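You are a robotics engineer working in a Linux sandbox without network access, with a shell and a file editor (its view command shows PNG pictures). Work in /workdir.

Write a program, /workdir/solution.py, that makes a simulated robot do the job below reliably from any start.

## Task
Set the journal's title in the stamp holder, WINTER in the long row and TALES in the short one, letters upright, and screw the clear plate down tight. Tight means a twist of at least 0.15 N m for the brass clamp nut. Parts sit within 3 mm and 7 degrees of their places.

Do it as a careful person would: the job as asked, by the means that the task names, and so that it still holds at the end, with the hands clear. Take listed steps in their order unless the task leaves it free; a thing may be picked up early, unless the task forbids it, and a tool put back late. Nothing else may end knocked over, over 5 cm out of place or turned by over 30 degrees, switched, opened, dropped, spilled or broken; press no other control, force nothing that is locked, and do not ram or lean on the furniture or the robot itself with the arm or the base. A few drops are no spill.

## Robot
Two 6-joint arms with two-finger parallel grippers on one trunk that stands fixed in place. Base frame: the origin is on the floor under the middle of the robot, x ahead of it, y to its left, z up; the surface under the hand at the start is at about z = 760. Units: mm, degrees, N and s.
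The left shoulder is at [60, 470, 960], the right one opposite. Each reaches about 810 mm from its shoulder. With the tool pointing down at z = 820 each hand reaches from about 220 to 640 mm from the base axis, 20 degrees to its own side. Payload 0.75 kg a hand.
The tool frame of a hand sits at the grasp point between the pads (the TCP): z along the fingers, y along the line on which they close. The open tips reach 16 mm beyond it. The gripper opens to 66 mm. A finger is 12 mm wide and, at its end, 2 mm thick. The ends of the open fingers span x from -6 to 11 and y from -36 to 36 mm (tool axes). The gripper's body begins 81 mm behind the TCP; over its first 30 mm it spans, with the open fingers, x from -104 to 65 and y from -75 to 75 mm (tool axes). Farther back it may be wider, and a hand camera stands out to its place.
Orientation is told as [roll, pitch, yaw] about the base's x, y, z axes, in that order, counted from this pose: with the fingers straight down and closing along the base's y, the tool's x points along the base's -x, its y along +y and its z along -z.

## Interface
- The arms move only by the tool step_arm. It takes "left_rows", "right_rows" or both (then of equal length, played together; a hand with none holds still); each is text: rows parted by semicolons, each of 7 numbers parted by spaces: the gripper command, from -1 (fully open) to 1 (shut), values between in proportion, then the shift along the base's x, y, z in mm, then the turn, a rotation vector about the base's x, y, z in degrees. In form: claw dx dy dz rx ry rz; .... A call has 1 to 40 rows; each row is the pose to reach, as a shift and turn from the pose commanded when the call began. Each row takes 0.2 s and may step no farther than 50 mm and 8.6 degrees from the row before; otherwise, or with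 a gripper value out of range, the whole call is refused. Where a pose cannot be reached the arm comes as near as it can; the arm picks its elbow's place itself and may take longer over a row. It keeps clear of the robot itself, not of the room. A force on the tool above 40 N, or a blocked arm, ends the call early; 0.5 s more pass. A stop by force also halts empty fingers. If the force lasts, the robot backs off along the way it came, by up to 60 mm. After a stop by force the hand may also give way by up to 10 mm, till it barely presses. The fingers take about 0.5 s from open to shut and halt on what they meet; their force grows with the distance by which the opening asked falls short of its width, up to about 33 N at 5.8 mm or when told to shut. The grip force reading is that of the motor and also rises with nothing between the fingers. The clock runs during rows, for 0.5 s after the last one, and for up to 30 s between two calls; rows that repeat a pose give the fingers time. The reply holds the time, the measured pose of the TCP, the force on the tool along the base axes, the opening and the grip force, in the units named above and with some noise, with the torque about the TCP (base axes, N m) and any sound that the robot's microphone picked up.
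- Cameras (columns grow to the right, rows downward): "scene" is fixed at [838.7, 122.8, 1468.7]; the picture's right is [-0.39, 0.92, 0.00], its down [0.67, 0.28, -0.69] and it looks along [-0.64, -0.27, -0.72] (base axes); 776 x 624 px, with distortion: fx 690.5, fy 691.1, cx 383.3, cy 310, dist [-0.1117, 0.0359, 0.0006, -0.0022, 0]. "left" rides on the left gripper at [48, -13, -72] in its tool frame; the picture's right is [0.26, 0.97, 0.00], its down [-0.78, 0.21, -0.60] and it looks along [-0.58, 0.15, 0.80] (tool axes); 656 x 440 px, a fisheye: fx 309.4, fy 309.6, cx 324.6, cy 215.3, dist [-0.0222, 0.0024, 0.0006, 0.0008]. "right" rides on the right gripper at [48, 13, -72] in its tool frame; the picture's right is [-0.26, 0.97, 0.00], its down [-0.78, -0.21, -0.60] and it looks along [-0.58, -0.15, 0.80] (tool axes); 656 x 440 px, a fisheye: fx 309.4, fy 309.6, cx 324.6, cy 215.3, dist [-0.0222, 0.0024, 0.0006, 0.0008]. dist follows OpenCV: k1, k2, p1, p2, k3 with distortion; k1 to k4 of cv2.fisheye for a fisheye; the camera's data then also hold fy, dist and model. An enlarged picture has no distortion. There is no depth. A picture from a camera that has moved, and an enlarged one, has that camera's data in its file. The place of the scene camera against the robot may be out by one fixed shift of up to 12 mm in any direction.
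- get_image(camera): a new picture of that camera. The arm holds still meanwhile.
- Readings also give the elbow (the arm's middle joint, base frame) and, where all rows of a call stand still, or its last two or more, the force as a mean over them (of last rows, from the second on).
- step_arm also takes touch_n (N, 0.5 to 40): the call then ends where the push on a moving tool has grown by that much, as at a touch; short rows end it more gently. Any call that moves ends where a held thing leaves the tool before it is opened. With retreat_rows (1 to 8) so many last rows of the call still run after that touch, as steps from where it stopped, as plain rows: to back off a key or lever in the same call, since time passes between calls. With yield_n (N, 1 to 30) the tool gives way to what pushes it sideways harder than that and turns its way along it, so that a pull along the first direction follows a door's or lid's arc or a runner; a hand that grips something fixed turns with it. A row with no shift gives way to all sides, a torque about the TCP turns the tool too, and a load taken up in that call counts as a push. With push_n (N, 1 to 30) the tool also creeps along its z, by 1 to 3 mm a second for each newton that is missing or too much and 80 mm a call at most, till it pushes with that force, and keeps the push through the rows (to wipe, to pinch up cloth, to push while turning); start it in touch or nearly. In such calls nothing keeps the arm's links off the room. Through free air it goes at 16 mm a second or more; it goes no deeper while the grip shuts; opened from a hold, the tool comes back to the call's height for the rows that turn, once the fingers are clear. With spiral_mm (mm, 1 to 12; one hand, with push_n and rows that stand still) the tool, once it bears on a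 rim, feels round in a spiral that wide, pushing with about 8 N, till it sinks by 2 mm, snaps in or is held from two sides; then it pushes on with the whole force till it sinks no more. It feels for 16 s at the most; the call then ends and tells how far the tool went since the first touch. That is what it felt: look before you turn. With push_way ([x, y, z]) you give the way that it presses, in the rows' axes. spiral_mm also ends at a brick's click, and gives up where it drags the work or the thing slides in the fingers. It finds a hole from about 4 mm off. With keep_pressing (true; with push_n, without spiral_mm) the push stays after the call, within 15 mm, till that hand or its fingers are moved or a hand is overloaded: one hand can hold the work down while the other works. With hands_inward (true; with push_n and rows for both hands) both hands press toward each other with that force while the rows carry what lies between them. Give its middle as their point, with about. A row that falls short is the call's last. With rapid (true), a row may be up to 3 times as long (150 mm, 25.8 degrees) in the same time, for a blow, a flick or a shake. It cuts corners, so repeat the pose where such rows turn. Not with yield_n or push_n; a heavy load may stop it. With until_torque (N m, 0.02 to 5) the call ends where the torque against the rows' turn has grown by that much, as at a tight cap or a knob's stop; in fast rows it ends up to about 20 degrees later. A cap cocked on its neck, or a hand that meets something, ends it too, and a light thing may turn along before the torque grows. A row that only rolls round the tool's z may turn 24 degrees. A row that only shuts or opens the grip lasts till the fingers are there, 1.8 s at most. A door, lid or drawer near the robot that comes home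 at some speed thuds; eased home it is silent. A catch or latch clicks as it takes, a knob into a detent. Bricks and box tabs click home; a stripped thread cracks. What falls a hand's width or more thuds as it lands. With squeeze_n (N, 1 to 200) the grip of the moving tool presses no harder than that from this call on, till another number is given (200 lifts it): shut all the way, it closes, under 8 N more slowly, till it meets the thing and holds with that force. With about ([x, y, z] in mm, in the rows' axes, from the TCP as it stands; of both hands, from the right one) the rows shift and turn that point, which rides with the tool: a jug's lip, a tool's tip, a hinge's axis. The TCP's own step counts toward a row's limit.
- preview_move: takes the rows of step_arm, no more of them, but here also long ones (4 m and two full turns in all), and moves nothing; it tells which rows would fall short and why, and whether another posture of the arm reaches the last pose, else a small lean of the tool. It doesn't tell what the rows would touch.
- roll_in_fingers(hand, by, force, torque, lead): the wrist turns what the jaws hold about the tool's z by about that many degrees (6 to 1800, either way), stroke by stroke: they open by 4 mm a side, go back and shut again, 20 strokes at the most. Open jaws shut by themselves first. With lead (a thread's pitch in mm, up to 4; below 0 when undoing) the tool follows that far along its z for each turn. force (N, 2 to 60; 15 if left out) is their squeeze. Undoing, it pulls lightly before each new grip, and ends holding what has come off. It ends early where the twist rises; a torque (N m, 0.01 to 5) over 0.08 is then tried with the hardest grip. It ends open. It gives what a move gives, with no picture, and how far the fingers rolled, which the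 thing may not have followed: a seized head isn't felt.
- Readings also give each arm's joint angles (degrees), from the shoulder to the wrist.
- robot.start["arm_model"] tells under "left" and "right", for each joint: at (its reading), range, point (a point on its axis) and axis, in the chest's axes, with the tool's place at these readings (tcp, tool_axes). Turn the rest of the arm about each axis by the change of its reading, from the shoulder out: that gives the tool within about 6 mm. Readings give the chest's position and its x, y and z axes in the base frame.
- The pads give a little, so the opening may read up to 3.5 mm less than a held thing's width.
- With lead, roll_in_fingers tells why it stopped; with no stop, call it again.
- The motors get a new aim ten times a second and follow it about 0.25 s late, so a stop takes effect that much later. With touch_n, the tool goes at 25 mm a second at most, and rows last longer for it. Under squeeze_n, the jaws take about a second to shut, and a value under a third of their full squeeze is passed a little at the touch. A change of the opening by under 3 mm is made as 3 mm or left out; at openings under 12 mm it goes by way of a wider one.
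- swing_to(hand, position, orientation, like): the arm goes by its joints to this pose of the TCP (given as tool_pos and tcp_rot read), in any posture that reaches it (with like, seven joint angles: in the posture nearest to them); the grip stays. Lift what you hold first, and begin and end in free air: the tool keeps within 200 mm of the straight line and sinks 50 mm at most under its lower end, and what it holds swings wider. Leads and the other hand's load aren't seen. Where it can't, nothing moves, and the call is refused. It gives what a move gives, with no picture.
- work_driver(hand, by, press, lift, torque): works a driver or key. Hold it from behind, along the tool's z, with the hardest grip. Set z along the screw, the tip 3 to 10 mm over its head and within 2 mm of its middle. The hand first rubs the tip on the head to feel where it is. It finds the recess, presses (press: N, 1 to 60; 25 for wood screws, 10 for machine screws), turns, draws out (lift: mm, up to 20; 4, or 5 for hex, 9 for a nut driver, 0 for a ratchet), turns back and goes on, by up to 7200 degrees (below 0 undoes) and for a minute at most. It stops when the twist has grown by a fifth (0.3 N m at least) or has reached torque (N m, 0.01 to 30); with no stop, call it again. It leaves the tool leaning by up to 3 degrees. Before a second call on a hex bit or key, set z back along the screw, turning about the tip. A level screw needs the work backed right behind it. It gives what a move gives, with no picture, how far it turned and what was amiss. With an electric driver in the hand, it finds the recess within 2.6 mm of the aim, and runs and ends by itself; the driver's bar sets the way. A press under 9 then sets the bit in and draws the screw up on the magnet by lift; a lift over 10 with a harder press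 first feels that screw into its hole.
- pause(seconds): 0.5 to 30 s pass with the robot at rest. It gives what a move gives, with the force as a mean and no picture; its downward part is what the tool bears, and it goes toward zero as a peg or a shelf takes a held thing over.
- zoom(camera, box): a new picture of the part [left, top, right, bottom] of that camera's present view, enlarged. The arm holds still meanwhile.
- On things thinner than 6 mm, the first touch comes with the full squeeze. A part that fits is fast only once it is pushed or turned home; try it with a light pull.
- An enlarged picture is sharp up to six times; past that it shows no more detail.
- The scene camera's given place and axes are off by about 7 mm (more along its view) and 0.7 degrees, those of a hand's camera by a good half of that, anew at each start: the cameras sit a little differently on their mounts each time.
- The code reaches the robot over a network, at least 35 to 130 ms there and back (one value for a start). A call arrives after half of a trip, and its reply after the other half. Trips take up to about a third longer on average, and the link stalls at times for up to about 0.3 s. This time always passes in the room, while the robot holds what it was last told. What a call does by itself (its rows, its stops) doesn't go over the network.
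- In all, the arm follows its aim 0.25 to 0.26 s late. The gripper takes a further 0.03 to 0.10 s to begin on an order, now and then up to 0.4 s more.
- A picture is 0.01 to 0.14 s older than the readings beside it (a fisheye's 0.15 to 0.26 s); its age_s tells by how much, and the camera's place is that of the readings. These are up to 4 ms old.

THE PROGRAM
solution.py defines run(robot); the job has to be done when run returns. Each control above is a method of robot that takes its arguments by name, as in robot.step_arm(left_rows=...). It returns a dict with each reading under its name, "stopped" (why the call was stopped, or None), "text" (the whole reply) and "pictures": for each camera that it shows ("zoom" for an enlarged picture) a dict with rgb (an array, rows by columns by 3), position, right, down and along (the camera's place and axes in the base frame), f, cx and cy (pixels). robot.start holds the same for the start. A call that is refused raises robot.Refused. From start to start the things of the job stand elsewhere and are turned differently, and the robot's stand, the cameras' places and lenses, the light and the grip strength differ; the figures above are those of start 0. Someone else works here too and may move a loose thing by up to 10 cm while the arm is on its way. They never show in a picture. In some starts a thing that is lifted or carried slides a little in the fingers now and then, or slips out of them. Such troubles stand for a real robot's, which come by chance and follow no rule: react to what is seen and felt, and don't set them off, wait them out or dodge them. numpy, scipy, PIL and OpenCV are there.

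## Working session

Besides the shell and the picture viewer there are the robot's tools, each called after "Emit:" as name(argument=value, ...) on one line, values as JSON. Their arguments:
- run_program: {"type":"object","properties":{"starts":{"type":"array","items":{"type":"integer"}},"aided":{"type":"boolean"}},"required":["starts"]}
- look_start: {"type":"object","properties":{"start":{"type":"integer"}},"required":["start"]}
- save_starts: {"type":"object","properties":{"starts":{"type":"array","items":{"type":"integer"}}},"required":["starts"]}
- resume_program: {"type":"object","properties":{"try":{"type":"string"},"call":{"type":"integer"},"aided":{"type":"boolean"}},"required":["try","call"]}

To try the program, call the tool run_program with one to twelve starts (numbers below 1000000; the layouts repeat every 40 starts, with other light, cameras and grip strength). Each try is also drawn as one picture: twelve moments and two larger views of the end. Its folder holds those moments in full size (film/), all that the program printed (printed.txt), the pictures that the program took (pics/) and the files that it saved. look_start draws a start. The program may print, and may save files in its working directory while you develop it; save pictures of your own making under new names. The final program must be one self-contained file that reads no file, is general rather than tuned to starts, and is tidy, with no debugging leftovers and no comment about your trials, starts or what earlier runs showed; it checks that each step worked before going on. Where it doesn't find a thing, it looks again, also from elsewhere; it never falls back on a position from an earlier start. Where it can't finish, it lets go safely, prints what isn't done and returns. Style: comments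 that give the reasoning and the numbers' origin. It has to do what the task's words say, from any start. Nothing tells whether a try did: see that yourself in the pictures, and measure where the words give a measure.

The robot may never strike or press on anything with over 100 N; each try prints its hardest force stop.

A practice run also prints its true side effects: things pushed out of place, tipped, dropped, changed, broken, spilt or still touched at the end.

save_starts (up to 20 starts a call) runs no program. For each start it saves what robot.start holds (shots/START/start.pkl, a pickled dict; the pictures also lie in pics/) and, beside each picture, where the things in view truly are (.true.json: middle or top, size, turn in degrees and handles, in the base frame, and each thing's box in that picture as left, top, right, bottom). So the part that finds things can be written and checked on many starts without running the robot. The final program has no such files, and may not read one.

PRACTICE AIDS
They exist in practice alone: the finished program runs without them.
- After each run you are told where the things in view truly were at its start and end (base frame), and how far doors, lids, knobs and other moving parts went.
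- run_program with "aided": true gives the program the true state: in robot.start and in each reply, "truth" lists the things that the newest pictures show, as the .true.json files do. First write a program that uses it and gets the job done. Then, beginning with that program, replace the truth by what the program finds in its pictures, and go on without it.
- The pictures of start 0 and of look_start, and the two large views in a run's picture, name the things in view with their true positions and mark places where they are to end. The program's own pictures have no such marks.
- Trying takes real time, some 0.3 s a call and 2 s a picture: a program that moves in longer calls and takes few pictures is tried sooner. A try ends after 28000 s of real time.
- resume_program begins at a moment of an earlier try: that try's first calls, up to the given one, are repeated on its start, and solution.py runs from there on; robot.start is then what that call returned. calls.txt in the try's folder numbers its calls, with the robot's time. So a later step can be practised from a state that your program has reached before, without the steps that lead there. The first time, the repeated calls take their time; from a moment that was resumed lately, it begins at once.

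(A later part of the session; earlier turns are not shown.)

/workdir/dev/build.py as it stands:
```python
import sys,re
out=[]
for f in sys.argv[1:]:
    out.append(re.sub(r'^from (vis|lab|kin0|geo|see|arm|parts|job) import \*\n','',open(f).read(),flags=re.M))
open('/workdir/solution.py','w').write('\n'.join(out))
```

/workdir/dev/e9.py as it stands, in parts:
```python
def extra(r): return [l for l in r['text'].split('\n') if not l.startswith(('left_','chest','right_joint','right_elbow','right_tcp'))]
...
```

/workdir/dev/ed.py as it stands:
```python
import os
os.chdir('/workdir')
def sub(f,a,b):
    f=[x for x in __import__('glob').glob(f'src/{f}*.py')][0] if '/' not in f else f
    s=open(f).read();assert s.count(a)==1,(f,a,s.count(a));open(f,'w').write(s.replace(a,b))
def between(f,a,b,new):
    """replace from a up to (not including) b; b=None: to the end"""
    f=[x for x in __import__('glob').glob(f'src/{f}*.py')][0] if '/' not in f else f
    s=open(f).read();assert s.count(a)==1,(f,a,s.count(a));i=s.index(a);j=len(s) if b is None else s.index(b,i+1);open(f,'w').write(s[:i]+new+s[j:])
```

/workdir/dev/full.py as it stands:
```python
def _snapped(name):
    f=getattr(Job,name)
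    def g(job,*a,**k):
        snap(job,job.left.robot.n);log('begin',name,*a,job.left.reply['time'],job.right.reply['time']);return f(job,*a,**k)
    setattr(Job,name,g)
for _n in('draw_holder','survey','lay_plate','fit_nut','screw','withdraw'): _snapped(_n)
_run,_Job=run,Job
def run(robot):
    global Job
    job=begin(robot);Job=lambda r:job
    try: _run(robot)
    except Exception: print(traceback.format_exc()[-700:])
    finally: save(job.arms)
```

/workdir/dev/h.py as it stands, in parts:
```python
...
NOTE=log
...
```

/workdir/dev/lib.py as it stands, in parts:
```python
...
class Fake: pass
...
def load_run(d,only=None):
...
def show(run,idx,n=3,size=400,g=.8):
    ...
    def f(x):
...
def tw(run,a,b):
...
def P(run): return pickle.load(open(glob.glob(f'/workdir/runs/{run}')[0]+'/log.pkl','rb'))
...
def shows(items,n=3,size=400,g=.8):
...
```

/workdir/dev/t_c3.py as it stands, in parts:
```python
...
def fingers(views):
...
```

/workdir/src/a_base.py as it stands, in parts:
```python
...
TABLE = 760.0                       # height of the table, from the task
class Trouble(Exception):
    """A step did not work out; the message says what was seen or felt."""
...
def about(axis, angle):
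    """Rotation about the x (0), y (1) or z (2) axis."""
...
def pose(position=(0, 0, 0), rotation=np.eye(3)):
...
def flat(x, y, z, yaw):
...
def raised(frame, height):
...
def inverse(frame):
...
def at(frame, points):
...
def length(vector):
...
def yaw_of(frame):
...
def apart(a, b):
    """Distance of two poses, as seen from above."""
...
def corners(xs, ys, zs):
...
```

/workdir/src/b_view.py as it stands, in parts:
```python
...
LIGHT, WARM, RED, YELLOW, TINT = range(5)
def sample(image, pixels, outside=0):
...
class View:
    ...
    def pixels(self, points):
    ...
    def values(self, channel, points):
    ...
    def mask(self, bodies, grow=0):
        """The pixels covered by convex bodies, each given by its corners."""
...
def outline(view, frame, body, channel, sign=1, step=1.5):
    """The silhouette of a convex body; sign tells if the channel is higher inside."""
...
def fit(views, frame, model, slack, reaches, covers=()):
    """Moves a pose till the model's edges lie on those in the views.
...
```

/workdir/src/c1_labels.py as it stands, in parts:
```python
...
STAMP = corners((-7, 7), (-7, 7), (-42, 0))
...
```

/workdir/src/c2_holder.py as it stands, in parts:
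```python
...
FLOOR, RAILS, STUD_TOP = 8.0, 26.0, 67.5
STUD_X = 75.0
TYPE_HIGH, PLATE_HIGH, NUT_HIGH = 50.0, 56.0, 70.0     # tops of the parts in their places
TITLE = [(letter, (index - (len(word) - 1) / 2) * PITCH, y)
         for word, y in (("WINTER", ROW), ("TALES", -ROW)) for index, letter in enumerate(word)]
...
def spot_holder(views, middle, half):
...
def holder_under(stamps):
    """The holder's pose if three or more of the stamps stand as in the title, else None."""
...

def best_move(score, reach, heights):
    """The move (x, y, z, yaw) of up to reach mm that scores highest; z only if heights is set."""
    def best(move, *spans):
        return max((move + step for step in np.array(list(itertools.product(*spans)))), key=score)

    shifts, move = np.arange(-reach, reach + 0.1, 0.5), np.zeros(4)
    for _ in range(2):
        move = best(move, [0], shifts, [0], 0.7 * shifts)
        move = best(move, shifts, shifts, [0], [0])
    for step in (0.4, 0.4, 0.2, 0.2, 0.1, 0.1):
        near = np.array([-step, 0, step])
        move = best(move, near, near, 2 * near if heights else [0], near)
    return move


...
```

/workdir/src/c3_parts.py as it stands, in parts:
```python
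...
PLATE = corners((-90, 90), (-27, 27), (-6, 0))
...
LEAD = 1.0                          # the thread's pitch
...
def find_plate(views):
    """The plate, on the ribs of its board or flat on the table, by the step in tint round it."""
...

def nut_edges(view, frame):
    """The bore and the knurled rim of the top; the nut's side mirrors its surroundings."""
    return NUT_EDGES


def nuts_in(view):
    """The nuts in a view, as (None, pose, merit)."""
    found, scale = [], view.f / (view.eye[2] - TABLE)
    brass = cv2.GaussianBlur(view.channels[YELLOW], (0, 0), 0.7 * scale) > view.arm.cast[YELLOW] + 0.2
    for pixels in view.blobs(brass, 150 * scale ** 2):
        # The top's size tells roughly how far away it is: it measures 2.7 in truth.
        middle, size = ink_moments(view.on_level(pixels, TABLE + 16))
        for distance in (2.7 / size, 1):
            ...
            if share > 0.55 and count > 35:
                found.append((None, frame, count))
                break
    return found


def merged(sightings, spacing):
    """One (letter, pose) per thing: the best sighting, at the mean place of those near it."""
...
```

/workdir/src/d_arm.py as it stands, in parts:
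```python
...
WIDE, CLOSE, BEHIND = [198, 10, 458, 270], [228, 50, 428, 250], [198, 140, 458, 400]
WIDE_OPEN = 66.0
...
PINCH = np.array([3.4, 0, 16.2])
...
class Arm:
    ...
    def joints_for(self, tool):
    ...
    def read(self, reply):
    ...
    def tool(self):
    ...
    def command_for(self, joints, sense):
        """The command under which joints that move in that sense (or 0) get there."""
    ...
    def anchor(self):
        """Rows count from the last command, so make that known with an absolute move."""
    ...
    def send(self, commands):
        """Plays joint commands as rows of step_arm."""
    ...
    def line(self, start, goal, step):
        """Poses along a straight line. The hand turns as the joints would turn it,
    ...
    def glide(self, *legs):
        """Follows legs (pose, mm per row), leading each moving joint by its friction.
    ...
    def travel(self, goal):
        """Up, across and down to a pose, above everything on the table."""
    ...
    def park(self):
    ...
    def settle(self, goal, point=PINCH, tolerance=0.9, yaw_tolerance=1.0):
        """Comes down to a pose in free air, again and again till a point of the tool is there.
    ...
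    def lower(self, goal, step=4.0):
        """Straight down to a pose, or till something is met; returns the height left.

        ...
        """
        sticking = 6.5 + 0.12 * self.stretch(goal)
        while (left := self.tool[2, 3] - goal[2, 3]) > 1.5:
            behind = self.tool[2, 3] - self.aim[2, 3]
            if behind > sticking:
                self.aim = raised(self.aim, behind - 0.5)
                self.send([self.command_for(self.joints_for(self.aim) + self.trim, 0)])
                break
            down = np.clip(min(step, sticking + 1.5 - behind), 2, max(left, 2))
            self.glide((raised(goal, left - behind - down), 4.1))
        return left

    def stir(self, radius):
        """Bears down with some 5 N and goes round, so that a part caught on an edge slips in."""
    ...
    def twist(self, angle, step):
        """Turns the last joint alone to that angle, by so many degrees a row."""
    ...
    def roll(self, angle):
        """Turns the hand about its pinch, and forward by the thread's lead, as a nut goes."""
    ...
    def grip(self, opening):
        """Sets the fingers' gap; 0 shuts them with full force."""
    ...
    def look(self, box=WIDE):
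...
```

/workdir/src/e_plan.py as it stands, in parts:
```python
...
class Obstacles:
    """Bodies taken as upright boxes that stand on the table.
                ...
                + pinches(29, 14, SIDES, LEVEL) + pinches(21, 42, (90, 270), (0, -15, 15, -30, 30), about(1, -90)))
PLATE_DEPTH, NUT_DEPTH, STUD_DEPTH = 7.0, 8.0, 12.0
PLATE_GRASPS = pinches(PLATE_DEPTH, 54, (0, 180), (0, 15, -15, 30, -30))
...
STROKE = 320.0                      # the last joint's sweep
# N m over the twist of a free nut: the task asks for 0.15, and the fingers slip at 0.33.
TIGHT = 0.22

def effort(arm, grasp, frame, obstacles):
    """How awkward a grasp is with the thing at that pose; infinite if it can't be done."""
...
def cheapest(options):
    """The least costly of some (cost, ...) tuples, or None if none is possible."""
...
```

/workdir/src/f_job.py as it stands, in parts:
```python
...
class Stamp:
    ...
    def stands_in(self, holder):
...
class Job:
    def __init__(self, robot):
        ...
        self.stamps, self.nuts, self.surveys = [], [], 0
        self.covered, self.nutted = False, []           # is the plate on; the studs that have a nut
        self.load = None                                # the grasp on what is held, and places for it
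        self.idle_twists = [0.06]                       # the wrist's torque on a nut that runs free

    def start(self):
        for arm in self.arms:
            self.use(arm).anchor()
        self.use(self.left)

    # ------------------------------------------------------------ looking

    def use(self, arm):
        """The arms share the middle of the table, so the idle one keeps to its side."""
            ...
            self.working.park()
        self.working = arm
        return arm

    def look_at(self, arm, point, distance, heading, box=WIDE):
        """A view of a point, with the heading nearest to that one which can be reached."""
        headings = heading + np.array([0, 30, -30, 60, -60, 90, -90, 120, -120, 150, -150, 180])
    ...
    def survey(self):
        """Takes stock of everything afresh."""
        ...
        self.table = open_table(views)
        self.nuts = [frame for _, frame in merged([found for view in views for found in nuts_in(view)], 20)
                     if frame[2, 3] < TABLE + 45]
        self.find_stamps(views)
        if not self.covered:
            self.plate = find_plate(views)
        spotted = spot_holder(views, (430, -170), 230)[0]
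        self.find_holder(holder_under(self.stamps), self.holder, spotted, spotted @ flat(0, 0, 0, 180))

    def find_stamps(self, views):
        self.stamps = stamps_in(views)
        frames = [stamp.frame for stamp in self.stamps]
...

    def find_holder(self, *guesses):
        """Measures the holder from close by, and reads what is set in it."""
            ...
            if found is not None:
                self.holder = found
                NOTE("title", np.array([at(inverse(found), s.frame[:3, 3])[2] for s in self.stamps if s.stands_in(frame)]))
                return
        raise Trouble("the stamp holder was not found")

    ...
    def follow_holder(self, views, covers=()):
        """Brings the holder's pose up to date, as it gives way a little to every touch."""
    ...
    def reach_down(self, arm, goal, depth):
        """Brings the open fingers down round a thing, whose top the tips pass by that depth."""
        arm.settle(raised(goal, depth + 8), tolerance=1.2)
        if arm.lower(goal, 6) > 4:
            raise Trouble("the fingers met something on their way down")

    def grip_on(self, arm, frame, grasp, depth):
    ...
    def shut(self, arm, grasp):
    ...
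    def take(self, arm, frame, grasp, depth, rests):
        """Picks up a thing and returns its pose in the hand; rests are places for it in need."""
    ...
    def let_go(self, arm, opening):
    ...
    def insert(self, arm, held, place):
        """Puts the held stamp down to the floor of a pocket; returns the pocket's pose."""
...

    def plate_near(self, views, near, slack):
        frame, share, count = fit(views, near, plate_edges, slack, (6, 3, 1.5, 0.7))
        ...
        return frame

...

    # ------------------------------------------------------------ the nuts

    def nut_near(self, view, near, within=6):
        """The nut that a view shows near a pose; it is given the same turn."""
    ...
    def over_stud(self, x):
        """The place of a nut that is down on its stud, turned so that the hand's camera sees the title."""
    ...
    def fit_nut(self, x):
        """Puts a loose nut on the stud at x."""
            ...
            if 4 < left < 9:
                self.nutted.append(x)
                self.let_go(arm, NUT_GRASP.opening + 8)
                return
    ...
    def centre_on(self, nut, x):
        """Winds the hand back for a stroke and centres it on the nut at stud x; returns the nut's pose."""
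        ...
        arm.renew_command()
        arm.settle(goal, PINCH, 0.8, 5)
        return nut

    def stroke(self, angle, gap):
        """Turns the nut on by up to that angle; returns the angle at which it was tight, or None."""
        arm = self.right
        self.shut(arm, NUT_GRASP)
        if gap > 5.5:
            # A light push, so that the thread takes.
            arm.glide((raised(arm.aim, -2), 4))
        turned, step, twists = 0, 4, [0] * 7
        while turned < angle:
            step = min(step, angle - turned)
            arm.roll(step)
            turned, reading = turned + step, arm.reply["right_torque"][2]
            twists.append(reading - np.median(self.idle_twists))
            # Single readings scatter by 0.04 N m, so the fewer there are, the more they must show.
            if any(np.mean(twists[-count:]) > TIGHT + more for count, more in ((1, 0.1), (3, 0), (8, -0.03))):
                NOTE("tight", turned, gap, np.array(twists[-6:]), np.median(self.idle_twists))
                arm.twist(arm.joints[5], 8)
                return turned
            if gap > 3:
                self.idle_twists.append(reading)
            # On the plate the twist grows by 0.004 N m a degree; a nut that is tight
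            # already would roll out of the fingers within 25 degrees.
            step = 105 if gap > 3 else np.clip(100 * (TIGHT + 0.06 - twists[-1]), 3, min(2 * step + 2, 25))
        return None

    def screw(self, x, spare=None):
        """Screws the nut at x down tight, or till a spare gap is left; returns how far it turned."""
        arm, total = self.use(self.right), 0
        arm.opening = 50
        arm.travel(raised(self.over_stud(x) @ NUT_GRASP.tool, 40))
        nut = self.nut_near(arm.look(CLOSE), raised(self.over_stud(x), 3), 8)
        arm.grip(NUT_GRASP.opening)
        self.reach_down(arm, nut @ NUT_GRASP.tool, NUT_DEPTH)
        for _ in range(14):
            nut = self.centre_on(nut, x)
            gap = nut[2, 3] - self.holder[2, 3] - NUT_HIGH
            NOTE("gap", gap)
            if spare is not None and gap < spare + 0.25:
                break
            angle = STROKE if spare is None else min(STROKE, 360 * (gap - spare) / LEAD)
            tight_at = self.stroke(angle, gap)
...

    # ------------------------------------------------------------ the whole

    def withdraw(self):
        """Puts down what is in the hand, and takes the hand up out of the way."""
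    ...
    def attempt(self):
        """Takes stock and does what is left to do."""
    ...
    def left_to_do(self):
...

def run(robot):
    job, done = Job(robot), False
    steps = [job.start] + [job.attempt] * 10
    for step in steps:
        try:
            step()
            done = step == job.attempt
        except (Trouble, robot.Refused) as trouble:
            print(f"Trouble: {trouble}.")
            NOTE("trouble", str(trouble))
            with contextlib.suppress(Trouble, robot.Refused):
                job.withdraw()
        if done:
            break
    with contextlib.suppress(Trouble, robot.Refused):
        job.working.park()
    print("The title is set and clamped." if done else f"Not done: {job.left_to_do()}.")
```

View /workdir/dev/p.png

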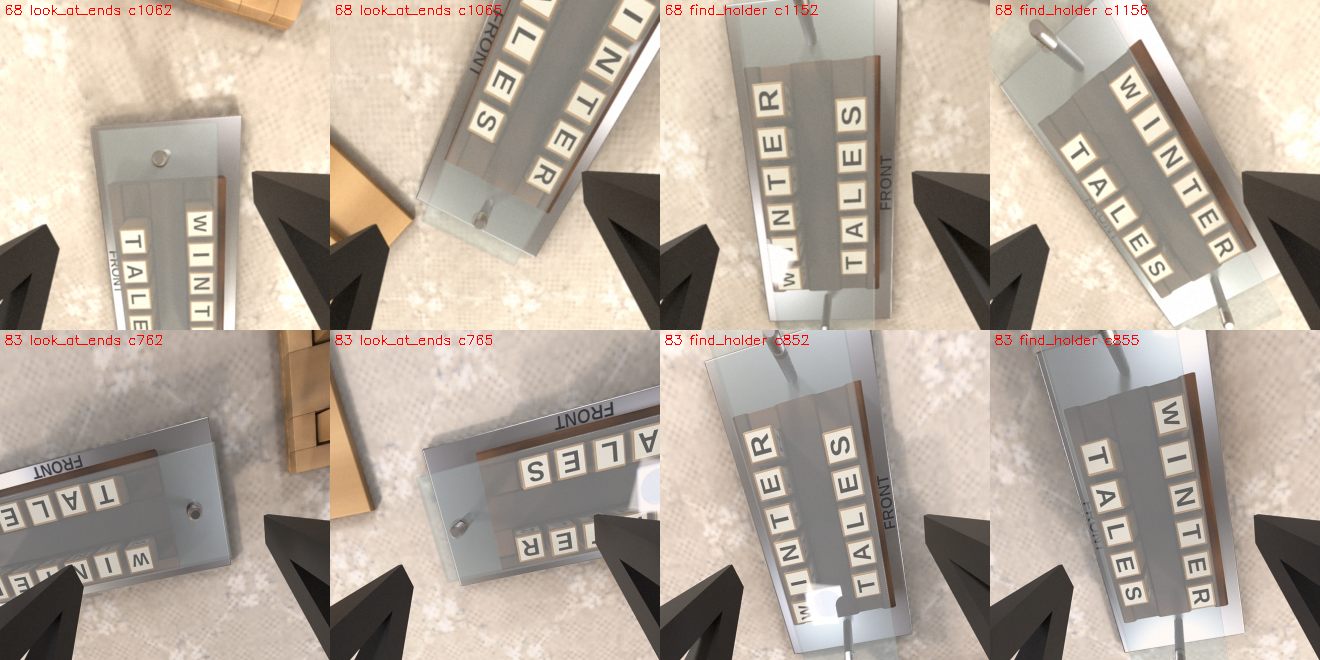

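```bash
cd /workdir/dev; cat > t_a.py <<'E'
from lib import *
for s,a in ((62,818),(62,897),(64,770),(64,887),(64,1019),(50,2087)):
    run=f'026_start{s}';D=P(run);b=max(l[0] for l in D['log'] if l[1]=='begin' and l[2]=='survey' and l[0]<a)
    D,A,V=load_run(run,lambda i,p:b<=p['extra']['call']<=a and p['tag'] in('scan','find_holder'))
    F=[f for v in V for f in nuts_in(v)];S=D['snaps'];k=min(k for k in S if k>=V[-1].extra['call']);J=S[k]['job']
    print(s,a,[(f[:3,3].round(0),sum(apart(f,g[1])<8 for g in F)) for _,f in merged(F,20)],'plate',J['plate'][:3,3].round(),round(yaw_of(J['plate'])),J['nutted'])
shows([('026_start62',738,1),('026_start64',690,1),('026_start50',2005,1)],3,330)
E
python3 t_a.py | cut -c1-250; grep -i -A3 "nut" ../runs/026_start62/*.txt | head -20; ls ../runs/026_start62
```

```text
62 818 [(array([ 514., -459.,  767.]), np.int64(3)), (array([ 385., -441.,  782.]), np.int64(2))] plate [ 416. -435.  781.] 84 []
62 897 [(array([ 513., -457.,  767.]), np.int64(1)), (array([ 386., -445.,  784.]), np.int64(2))] plate [ 416. -435.  781.] 84 []
64 770 [(array([ 359., -308.,  784.]), np.int64(2)), (array([ 309., -432.,  783.]), np.int64(3))] plate [ 382. -375.  781.] 90 []
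64 887 [(array([ 359., -308.,  784.]), np.int64(2)), (array([ 309., -432.,  783.]), np.int64(3))] plate [ 382. -375.  781.] 90 []
64 1019 [(array([ 432., -217.,  831.]), np.int64(2)), (array([ 358., -308.,  782.]), np.int64(2))] plate [ 382. -375.  781.] 90 [75.0]
50 2087 [(array([437., -62., 831.]), np.int64(3)), (array([ 438., -215.,  832.]), np.int64(3)), (array([ 671., -368.,  661.]), np.int64(1))] plate [ 378. -354.  781.] 90 [75.0, -75.0]
../runs/026_start62/printed.txt:Trouble: a nut is not where it should be.
../runs/026_start62/printed.txt:Trouble: no nut was found, or could be reached.
../runs/026_start62/printed.txt:Trouble: no nut was found, or could be reached.
../runs/026_start62/printed.txt:Trouble: no nut was found, or could be reached.
../runs/026_start62/printed.txt:Trouble: no nut was found, or could be reached.
../runs/026_start62/printed.txt:Trouble: no nut was found, or could be reached.
../runs/026_start62/printed.txt:Trouble: no nut was found, or could be reached.
../runs/026_start62/printed.txt:Trouble: no nut was found, or could be reached.
../runs/026_start62/printed.txt:Trouble: no nut was found, or could be reached.
../runs/026_start62/printed.txt-Not done: screwing the plate down.
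calls.txt
film
film.png
log.pkl
pics
printed.txt
solution.py
```

```bash
cd /workdir/dev; cat > t_a.py <<'E'
from lib import *
for run in ('025_start40','025_start43','025_start7','026_start50','026_start61','026_start73'):
    D=P(run);print(run)
    o=''
    for l in D['log']:
        if l[1]=='begin' and l[2]=='screw': o+=f'\n  {l[0]} screw {l[3]:.0f}:'
        if l[1]=='gap': o+=f' {l[2]:.1f}'
        if l[1]=='tight': o+=f' T{l[2]:.0f} {np.round(l[4],2)}'
        if l[1]=='trouble' and o: o+=' TROUBLE'
    print(o[1:])
E
python3 t_a.py | cut -c1-250; python3 - <<'E'
import sys;sys.path.insert(0,'/workdir/dev')
from lib import *
tw('026_start50',1985,2006)
E
```

```text
025_start40
  777 screw 75: 6.2 5.5 3.9 3.6 2.4 1.8 0.9
  915 screw -75: 6.2 5.7 4.8 3.7 2.7 1.9 1.6 0.2 T92 [-0.02 -0.04  0.    0.15  0.23  0.23]
  1061 screw 75: 1.0 T78 [0.17 0.16 0.15 0.22 0.2  0.23]
  1089 screw -75: 0.1 TROUBLE
  1188 screw -75: -0.1 TROUBLE
  1290 screw -75: -0.1 T17 [0.   0.   0.12 0.33]
  1311 screw 75: 0.7 T17 [0.   0.   0.15 0.24 0.24]
025_start43

025_start7
  729 screw 75: 6.4 5.5 4.6 3.9 3.0 2.3 1.0
  866 screw -75: 6.5 5.5 4.5 3.5 2.5 1.9 0.8 T280 [-0.04 -0.01  0.12  0.15  0.31  0.33]
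  994 screw 75: 1.6 T221 [-0.03 -0.01  0.02  0.24  0.28  0.34]
  1025 screw -75: 0.0 T3 [0.   0.   0.36]
026_start50
  1651 screw 75: 6.4 5.5 4.5 3.9 3.2 1.9 0.8
  1797 screw -75: 6.3 5.3 5.0 3.9 2.9 2.2 1.2 0.7 T137 [0.05 0.02 0.12 0.19 0.26 0.27]
  1946 screw 75: 1.1 T174 [0.06 0.13 0.16 0.26 0.22 0.21]
  1978 screw -75: 0.3 TROUBLE
  2087 screw -75: 0.4 T30 [0.   0.   0.   0.2  0.09 0.35]
  2108 screw 75: 0.5 T12 [0.   0.   0.   0.24 0.24 0.19]
026_start61
  946 screw 75: 6.4 5.2 4.7 3.8 2.9 1.7 1.2
  1094 screw -75: 6.0 5.7 4.4 3.8 2.6 2.0 1.2 0.5 T166 [0.04 0.04 0.1  0.21 0.21 0.3 ]
  1246 screw 75: 1.4 T228 [0.21 0.18 0.23 0.18 0.18 0.24]
  1283 screw -75: -0.0 T96 [0.19 0.23 0.18 0.13 0.28 0.29]
  1311 screw 75: 0.6 T17 [0.   0.   0.   0.06 0.28 0.35]
026_start73
  907 screw 75: 6.6 5.5 4.7 3.9 2.6 1.8 1.1
  1052 screw -75: 6.6 6.2 4.8 4.4 3.7 2.0 1.2 0.4 T178 [-0.01  0.03  0.04  0.13  0.28  0.26]
  1189 screw 75: 1.4 T218 [0.14 0.2  0.21 0.18 0.23 0.33]
  1223 screw -75: 0.4 T10 [0.   0.   0.   0.31 0.26 0.22]
1985 glide/lower q6 -39.9 c6 -40.0 [441.6 -62.1 852.1] d [-0.4 -0.6  2.3] w 32.0 g 0.1 Tz -0.01 [-5.7, -6.8, -1.3] 
1986 glide/lower q6 -39.9 c6 -40.0 [442.7 -61.  843.9] d [0.7 0.4 0.1] w 32.0 g 0.1 Tz -0.01 [6.4, 6.5, 0.1] 
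1987 glide/lower q6 -39.9 c6 -40.0 [442.9 -60.9 839.9] d [0.9 0.5 0.2] w 32.0 g 0.0 Tz 0.03 [6.7, 6.7, 0.1] 
1988 grip/centre_on q6 -39.9 c6 -40.0 [443.  -60.7 840. ] d [1.  0.7 0.3] w 44.0 g 0.1 Tz -0.01 [7.2, 8.0, -0.8] 
1989 twist/centre_on q6 -159.8 c6 -40.0 [441.7 -61.8 836.7] d [-0.2 -0.4 -3. ] w 44.0 g 0.2 Tz -0.03 [8.1, 8.4, -0.6] 
1992 glide/settle q6 -160.2 c6 -160.0 [439.4 -65.9 838.1] d [-0.9 -0.1 -1. ] w 44.0 g 0.1 Tz 0.05 [-4.7, -4.9, -1.7] 
1993 glide/settle q6 -159.8 c6 -160.1 [439.3 -65.9 839.2] d [-1.  -0.1  0.1] w 44.0 g 0.0 Tz -0.04 [-1.5, -0.9, -0.9] 
1994 glide/settle q6 -160.2 c6 -160.0 [439.9 -65.1 840. ] d [-0.4  0.7  0.9] w 44.0 g 0.1 Tz -0.02 [-4.4, -5.0, -1.9] 
1995 glide/settle q6 -160.1 c6 -160.1 [442.  -64.3 841.4] d [1.7 1.4 2.3] w 44.0 g 0.0 Tz -0.04 [2.0, 2.9, -0.4] 
1996 glide/settle q6 -160.1 c6 -160.0 [439.9 -66.7 836.8] d [-0.4 -0.9 -2.3] w 44.0 g 0.2 Tz 0.0 [8.0, 8.9, -0.6] 
1997 glide/settle q6 -160.1 c6 -160.0 [440.7 -65.6 843.2] d [0.4 0.2 4.1] w 44.0 g 0.1 Tz 0.01 [-7.1, -7.8, -0.7] 
1998 grip/shut q6 -160.0 c6 -160.0 [440.6 -65.1 843.6] d [0.3 0.7 4.5] w 22.6 g 33.4 Tz -0.01 [-4.0, -4.0, 0.0] 
1999 glide/roll q6 -156.9 c6 -160.0 [440.7 -65.  843.4] d [0.5 0.5 4.3] w 22.6 g 33.0 Tz 0.07 [-1.8, -3.4, 0.5] 
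2000 glide/roll q6 -145.8 c6 -156.0 [440.3 -64.6 843.1] d [0.3 0.4 4. ] w 22.4 g 32.6 Tz -0.06 [-1.4, -1.0, 3.0] 
2001 glide/roll q6 -125.8 c6 -146.0 [443.4 -64.4 842.9] d [ 3.5 -0.6  3.9] w 22.4 g 33.1 Tz 0.24 [-2.6, -2.3, -0.5] 
2002 glide/roll q6 -119.8 c6 -123.9 [444.3 -64.7 843.1] d [ 4.4 -1.3  4.1] w 22.6 g 33.0 Tz 0.25 [-1.0, -3.6, 0.7] 
2003 glide/roll q6 -113.3 c6 -117.8 [448.  -66.2 843. ] d [ 8.  -3.1  4. ] w 20.4 g 32.9 Tz 0.11 [8.0, 6.0, 0.4] 
2004 glide/roll q6 -100.8 c6 -112.8 [450.9 -69.1 841.5] d [10.6 -6.7  2.5] w 0.0 g 25.8 Tz 0.02 [3.9, 5.3, 0.5] stopped in row 5 (right hand):
2005 swing/anchor q6 -100.9 c6 -100.9 [451.  -69.2 842. ] d [ 0.1 -0.1 -1.5] w 0.0 g 25.7 Tz 0.0 [8.0, 8.2, 0.3] 
2006 grip/let_go q6 -100.9 c6 -100.9 [451.  -69.2 842.1] d [ 0.1 -0.1 -1.4] w 10.0 g 0.0 Tz 0.01 [6.7, 5.9, -1.0] 
```

```bash
cd /workdir/dev; cat > t_a.py <<'E'
from lib import *
for run in ('025_start7','026_start50','026_start61','026_start73'):
    D,A,_=load_run(run,lambda i,p:False);A=A['right'];o=[];p0=None;print(run)
    for n,k,r,t,_,w,aim,cm in D['calls']:
        if k!='step_arm' or 'stroke' not in w: continue
        A.read(r);p=at(A.tool,PINCH)
        if 'shut' in w: p0=p;o.append([f'{n} dz{A.tool[2,3]-aim["right"][2,3]:.1f}']);continue
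        if 'roll' in w: o[-1].append((length((p-p0)[:2]),r['right_torque'][2]))
    print('  free:',' '.join(f'{max(d for d,t in s[1:]):.1f}' for s in o if max(t for d,t in s[1:])<.2))
    for s in o:
        if max(t for d,t in s[1:])>=.2: print('  ',s[0],' '.join(f'{d:.1f}/{t*100:.0f}' for d,t in s[1:][-12:]))
E
python3 t_a.py | cut -c1-250
```

```text
025_start7
  free: 
026_start50
  free: 1.3 0.2 1.2 1.8 3.1 1.4 1.2 1.7 3.9 0.7 2.7 1.6 1.2
   1934 dz0.1 0.3/5 0.6/4 1.5/3 2.4/7 2.9/4 3.1/14 3.1/21 2.4/28 2.4/29
   1963 dz-0.1 0.1/6 0.2/5 0.4/4 0.6/15 0.6/10 0.8/10 1.3/8 1.3/15 1.4/18 1.5/28 1.5/24 1.4/23
   1998 dz4.5 0.2/7 0.3/-6 3.5/24 4.6/25 8.6/11 12.7/2
   2102 dz1.0 0.5/22 0.9/11 3.1/37
   2130 dz0.1 0.1/26 0.2/26 0.2/21
026_start61
  free: 1.1 0.7 1.1 1.2 1.9 1.4 1.8 1.6 1.1 1.7 0.9 1.1 1.8
   1233 dz0.1 0.0/0 0.1/-1 0.4/1 0.7/0 0.6/6 0.7/6 0.4/12 0.5/23 0.5/23 0.4/32
   1263 dz0.2 1.4/14 1.5/9 1.7/15 1.8/18 1.8/11 1.9/26 1.8/23 2.0/20 1.9/25 1.6/20 1.6/20 1.7/26
   1298 dz0.4 0.1/5 0.1/13 0.7/23 0.5/13 1.7/21 2.0/25 1.6/20 1.4/15 0.5/30 0.2/31
   1329 dz0.6 0.1/8 0.4/30 0.3/37
026_start73
  free: 0.4 0.7 0.7 2.3 1.8 2.1 0.8 2.8 2.8 2.1 3.1 1.2 1.2
   1176 dz0.6 0.0/6 0.2/0 0.3/-1 0.6/-2 0.7/2 0.9/6 0.9/7 0.3/16 0.2/31 0.3/29
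   1204 dz0.0 1.0/12 1.0/16 1.2/14 1.1/19 1.1/17 1.2/13 1.4/17 1.2/23 1.0/24 0.9/21 0.8/26 0.8/36
   1241 dz-2.1 0.1/34 0.3/29 0.5/25
```

```bash
cd /workdir/dev; cat > e1.py <<'E'
from ed import *
# --- arm: double check of a touch
sub('d_arm','''        while (left := self.tool[2, 3] - goal[2, 3]) > 1.5:
            behind = self.tool[2, 3] - self.aim[2, 3]
            if behind > sticking:
                self.aim = raised(self.aim, behind - 0.5)
                self.send([self.command_for(self.joints_for(self.aim) + self.trim, 0)])
                break
            down = np.clip(min(step, sticking + 1.5 - behind), 2, max(left, 2))
            self.glide((raised(goal, left - behind - down), 4.1))
        return left
''','''        while (left := self.tool[2, 3] - goal[2, 3]) > 1.5:
            behind = self.tool[2, 3] - self.aim[2, 3]
            if behind > sticking:
                self.aim = raised(self.aim, behind - 0.5)
                self.send([self.command_for(self.joints_for(self.aim) + self.trim, 0)])
                break
            down = np.clip(min(step, sticking + 1.5 - behind), 2, max(left, 2))
            self.glide((raised(goal, left - behind - down), 4.1))
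        return left
''')
# --- holder: plate seen on it
sub('c2','def best_move(','''def is_covered(views, frame):
    """Whether the plate is on: the brown rail between the rows is 0.2 in RED, under the plate -0.05."""
    rail = at(frame, corners(range(-48, 49, 4), (-3, 0, 3), [RAILS]))[None]
    stamps = [at(frame, STAMP + (x, y, TYPE_HIGH)) for _, x, y in TITLE]
    reds = [(view.values(RED, rail) - view.arm.cast[RED])[sample(view.hidden | view.mask(stamps), view.pixels(rail), 1) == 0]
            for view in views]
    return np.median(np.concatenate(reds + [[1]])) < 0.05


def best_move(''')
sub('c3','''def nut_edges(''','''def held_plate(view, expected):
    """The pose of the plate in the fingers, or None: against a glaring table it is not to be seen.

    Between the pads it can only slide in their plane and swing about their line.
    """
    def model(view, frame):
        return np.vstack([outline(view, frame, PLATE, channel, -1, 2) for channel in (TINT, LIGHT)])

    pinch = view.tool @ pose(PINCH)
    guesses = [pinch @ pose((x, 0, z), about(1, swing)) @ inverse(pinch) @ expected
               for x in (0, -6, 6, -12, 12) for z in (0, 4) for swing in (0, -5, 5, -10, 10)]
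    frame, share, _ = max((fit([view], guess, model, (4, 0.7, 2, 0.5, 3, 0.7), (4, 2, 1, 0.7)) for guess in guesses),
                          key=lambda result: result[2])
    NOTE("held plate", share, inverse(expected) @ frame)
    return frame if share > 0.6 else None


def nut_edges(''')
sub('c3','''                found.append((None, frame, count))
''','''                # Its distance is uncertain, but it cannot be sunk into the table.
                nearer = min(1, (view.eye[2] - TABLE - 14) / (view.eye[2] - frame[2, 3]))
                found.append((None, pose(view.eye + (frame[:3, 3] - view.eye) * nearer), count))
''')
sub('e_plan','= 7.0, 8.0, 12.0','= 9.0, 9.5, 12.0')
sub('f_job','''        self.covered, self.nutted = False, []           # is the plate on; the studs that have a nut
''','''        self.covered = False                            # whether the plate is on the holder
''')
between('f_job','        self.nuts = [frame for _, frame in merged(','    def find_stamps','''        self.find_stamps(views)
        spotted = spot_holder(views, (430, -170), 230)[0]
        self.find_holder(holder_under(self.stamps), self.holder, spotted, spotted @ flat(0, 0, 0, 180))
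        self.plate = None if self.covered else find_plate(views)
        self.nuts = [frame for _, frame in merged([found for view in views for found in nuts_in(view)], 20)
                     if min(apart(frame, self.holder @ pose((x, 0, 0))) for x in (-STUD_X, STUD_X)) > 12]

''')
sub('f_job','''                self.holder = found
                NOTE("title", np.array([at(inverse(found), s.frame[:3, 3])[2] for s in self.stamps if s.stands_in(frame)]))
''','''                self.holder, self.covered = found, is_covered(views, found)
''')
sub('f_job','''        arm.settle(raised(goal, depth + 8), tolerance=1.2)
        if arm.lower(goal, 6) > 4:
''','''        arm.settle(raised(goal, depth + 8), tolerance=1.2)
        # A stretched arm may bounce as if it had met something, but seldom twice.
        if arm.lower(goal, 6) > 4 and arm.lower(goal, 3) > 4:
''')
between('f_job','    def plate_near(','    # ------------------------------------------------------------ the nuts','''    def plate_near(self, views, near):
        frame, share, count = fit(views, near, plate_edges, (4, 4, 4, 0.1, 0.1, 3), (6, 3, 1.5, 0.7))
        NOTE("plate", share, count, inverse(near) @ frame)
        if share < 0.55 or count < 40:
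            raise Trouble("the clear plate is not where it should be")
        return frame

    def take_plate(self, place):
        """Picks the plate up so that it can be put in that place; returns its pose in the hand."""
        arm = self.right
        arm.opening = WIDE_OPEN
        if self.plate is None:
            raise Trouble("the clear plate was not found")
        views = [view for x in (-60, 60) for heading in (-90, 90)
                 for view in self.look_at(arm, at(self.plate, (x, 0, 0)), 150, heading)]
        self.plate = self.plate_near(views, self.plate)
        # The tips pass under the plate if it lies on its ribs; on the table they must stay higher.
        higher, obstacles = max(0, TABLE + 1 + PLATE_DEPTH - self.plate[2, 3]), self.obstacles(self.plate)
        choice = cheapest((effort(arm, grasp, raised(plate, higher + 3), obstacles)
                           + effort(arm, grasp, place, Obstacles([])), grasp, plate)
                          for grasp in PLATE_GRASPS for plate in (self.plate, self.plate @ flat(0, 0, 0, 180)))
        if choice is None:
            raise Trouble("the clear plate is out of reach")
        _, grasp, plate = choice
        arm.opening = grasp.opening
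        arm.travel(raised(plate @ grasp.tool, 45))
        self.plate_near([arm.look(BEHIND)], plate)
        self.plate = None
        return self.take(arm, raised(plate, higher), grasp, PLATE_DEPTH, [raised(plate, higher)]) @ pose((0, 0, -higher))

    def lay_plate(self):
        arm, place = self.right, pose((0, 0, PLATE_HIGH))
        held = self.take_plate(self.holder @ place)
        for _ in range(3):
            arm.travel(raised(self.holder @ place @ inverse(held), 40))
            view = arm.look(BEHIND)
            # If it is not to be seen, touch has to tell whether it has slid in the fingers.
            seen = held_plate(view, view.tool @ held)
            held = held if seen is None else inverse(view.tool) @ seen
            self.follow_holder([arm.look(WIDE)])
            goal = self.holder @ place @ inverse(held)
            # The studs stand 17.5 mm over the stamps, and the plate's holes leave 2 mm round them.
            arm.settle(raised(goal, 27), held[:3, 3], 0.7, 0.3)
            left = arm.lower(goal)
            for radius in (2, 3.5):
                if left > 3:
                    arm.stir(radius)
                    left = arm.lower(goal)
            NOTE("plate left", left)
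            # With one end on a stud it would be 7 mm too high.
            if left < 6:
                break
            arm.glide((raised(arm.aim, 20), 4))
        else:
            raise Trouble("the clear plate does not go over the studs")
        self.let_go(arm, WIDE_OPEN)
        self.find_holder(self.holder)
        if not self.covered:
            raise Trouble("the clear plate is not on the holder")

''')
sub('f_job','''                self.nutted.append(x)
''','')
sub('f_job','''        arm.settle(goal, PINCH, 0.8, 5)
        return nut
''','''        arm.settle(goal, PINCH, 0.8, 5)
        arm.lower(raised(goal, 0.5), 2)
        return nut
''')
between('f_job','    def stroke(','    # ------------------------------------------------------------ the whole','''    def stroke(self, angle, gap):
        """Turns the nut on by up to that angle; returns the angle turned, and whether it is tight."""
        arm = self.right
        self.shut(arm, NUT_GRASP)
        if gap > 5.5:
            # A light push, so that the thread takes.
            arm.glide((raised(arm.aim, -2), 4))
        turned, step, twists, start = 0, 4, [0] * 7, arm.tool @ pose(PINCH)
        while turned < angle:
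            step = min(step, angle - turned)
            arm.roll(step)
            turned, reading = turned + step, arm.reply["right_torque"][2]
            twists.append(reading - np.median(self.idle_twists))
            # Single readings scatter by 0.04 N m, so the fewer there are, the more they must show.
            tight = any(np.mean(twists[-count:]) > TIGHT + more for count, more in ((1, 0.1), (3, 0), (8, -0.03)))
            # The fingers roll off sideways from a nut that turns no further.
            if tight or apart(arm.tool @ pose(PINCH), start) > 4.2:
                NOTE("tight", turned, gap, np.array(twists[-6:]), np.median(self.idle_twists), tight)
                arm.twist(arm.joints[5], 8)
                return turned, tight or min(twists[-2:]) > ASKED
            if gap > 3:
                self.idle_twists.append(reading)
            # On the plate the twist grows by 0.004 N m a degree. The first steps are
            # short, in case the nut is tight already.
            step = 105 if gap > 3 else np.clip(100 * (TIGHT + 0.06 - twists[-1]), 3, min(turned + 2, 25))
        return turned, False

    def nut_on(self, x):
        """Looks at the stud at x; returns the pose of the nut on it, or None."""
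        arm = self.use(self.right)
        arm.opening = 50
        arm.travel(raised(self.over_stud(x) @ NUT_GRASP.tool, 40))
        with contextlib.suppress(Trouble):
            return self.nut_near(arm.look(CLOSE), raised(self.over_stud(x), 3), 10)
        return None

    def screw(self, x, spare=None):
        """Screws a nut down tight at x, or till a spare gap is left; returns how far it turned."""
        arm, total, nut = self.right, 0, self.nut_on(x)
        if nut is None:
            self.fit_nut(x)
            nut = self.nut_on(x)
        if nut is None:
            raise Trouble("a nut did not stay on its stud")
        arm.grip(NUT_GRASP.opening)
        self.reach_down(arm, nut @ NUT_GRASP.tool, NUT_DEPTH)
        for _ in range(18):
            nut = self.centre_on(nut, x)
            gap = nut[2, 3] - self.holder[2, 3] - NUT_HIGH
            NOTE("gap", gap)
            if spare is not None and gap < spare + 0.25:
                break
            turned, tight = self.stroke(STROKE if spare is None else min(STROKE, 360 * (gap - spare) / LEAD), gap)
            total, nut = total + turned, raised(nut, -LEAD * turned / 360)
            if tight and gap - LEAD * turned / 360 > 3:
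                raise Trouble("a nut is stiff before it is down on the plate")
            if tight:
                break
        else:
            raise Trouble("a nut does not get tight")
        self.let_go(arm, NUT_GRASP.opening + 8)
        return total

    def clamp(self):
        """The studs stand beyond the stamps, so one nut alone would tip the plate: the first
        stops just short of it, and then they are tightened by turns till one no longer gives."""
        first, second = STUD_X, -STUD_X
        self.screw(first, spare=1.0)
        self.screw(second)
        self.screw(first)
        for x in (second, first, second):
            if self.screw(x) < 35:
                break

''')
sub('e_plan','''# N m over the twist of a free nut: the task asks for 0.15, and the fingers slip at 0.33.
TIGHT = 0.22''','''# N m over the twist of a free nut: what the task asks for, and the aim. The fingers slip at 0.33.
ASKED, TIGHT = 0.15, 0.22''')
between('f_job','def run(robot):',None,'''def run(robot):
    job, troubles, done = Job(robot), [], False
    # After a trouble the job is taken up from a fresh look, unless that has stopped helping.
    while not done and len(troubles) < 16 and not (len(troubles) > 3 and len(set(troubles[-4:])) == 1):
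        try:
            job.attempt()
            done = True
        except (Trouble, robot.Refused) as trouble:
            print(f"Trouble: {trouble}.")
            NOTE("trouble", str(trouble))
            troubles.append(str(trouble))
            with contextlib.suppress(Trouble, robot.Refused):
                job.withdraw()
    with contextlib.suppress(Trouble, robot.Refused):
        job.working.park()
    print("The title is set and clamped." if done else f"Not done: {job.left_to_do()}.")
''')
sub('f_job','''    def start(self):
        for arm in self.arms:
            self.use(arm).anchor()
        self.use(self.left)

''','')
sub('f_job','''        self.working = arm
        return arm
''','''        self.working = arm
        if arm.command is None:
            arm.anchor()
        return arm
''')
E
grep -n "def start" -A5 ../src/f_job.py; sed -n '/def scan/,/return views/p' ../src/f_job.py
```

```text
31:    def start(self):
32-        for arm in self.arms:
33-            self.use(arm).anchor()
34-        self.use(self.left)
35-
36-    # ------------------------------------------------------------ looking
    def scan(self):
        """Views of all the table within reach, from other places and sides each time."""
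        views = []
        for arm in self.arms:
            arm.opening, side = WIDE_OPEN, np.sign(arm.shoulder[1])
            for row, x in enumerate((300, 420, 540)):
                line = np.arange(-560, 270, 160) + 80 * ((row + self.surveys) % 2)
                for y in line[(side * line > -100) & (line < 270)][::(-1) ** row]:
                    heading = 90 * abs((len(views) + self.surveys) % 6 - 3) - 135
                    views += self.look_at(arm, (x, y, TABLE + 30), 230, heading)
        self.surveys += 1
        return views
```

```bash
cd /workdir/dev; python3 - <<'E'
s=open('e1.py').read()
i=s.index("sub('f_job','''        self.working = arm\n")
s=s[:i]+"""sub('f_job','''        self.survey()
        if not self.covered:
''','''        for arm in self.arms:
            if arm.command is None:
                self.use(arm).anchor()
        self.survey()
        if not self.covered:
''')
"""
open('e1.py','w').write(s)
E
python3 e1.py; python3 build.py ../src/*.py h.py full.py; python3 names.py; cat > t_a.py <<'E'
from lib import *
for s in (50,61,62,64,68,73,83):
    run=f'026_start{s}';D,A,V=load_run(run,lambda i,p:p['tag']=='lay_plate');S=D['snaps']
    for v in V:
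        if v.width<60 and abs(v.centre[1]-328)>1 and v.extra['who'][0]=='lay_plate':
            pass
    print(s,[(v.extra['call'],round(v.width),v.centre.round()) for v in V][:4])
E
python3 t_a.py | head -3; sed -i "s/for _n in('draw_holder','survey','lay_plate','fit_nut','screw','withdraw')/for _n in('draw_holder','survey','lay_plate','clamp','screw','withdraw')/" h.py; python3 build.py ../src/*.py h.py full.py
```

```text
unused {'_Job', 'TAG', 'PITCH', 'label_picture'}
unused methods []
50 [(1589, 63, array([318., 178.])), (1601, 53, array([318., 178.])), (1603, 53, array([318., 530.]))]
61 [(651, 63, array([318., 178.])), (663, 53, array([318., 178.])), (665, 53, array([318., 530.])), (684, 53, array([318., 178.]))]
62 [(694, 63, array([318., 178.])), (706, 53, array([318., 178.])), (708, 53, array([318., 530.]))]
```

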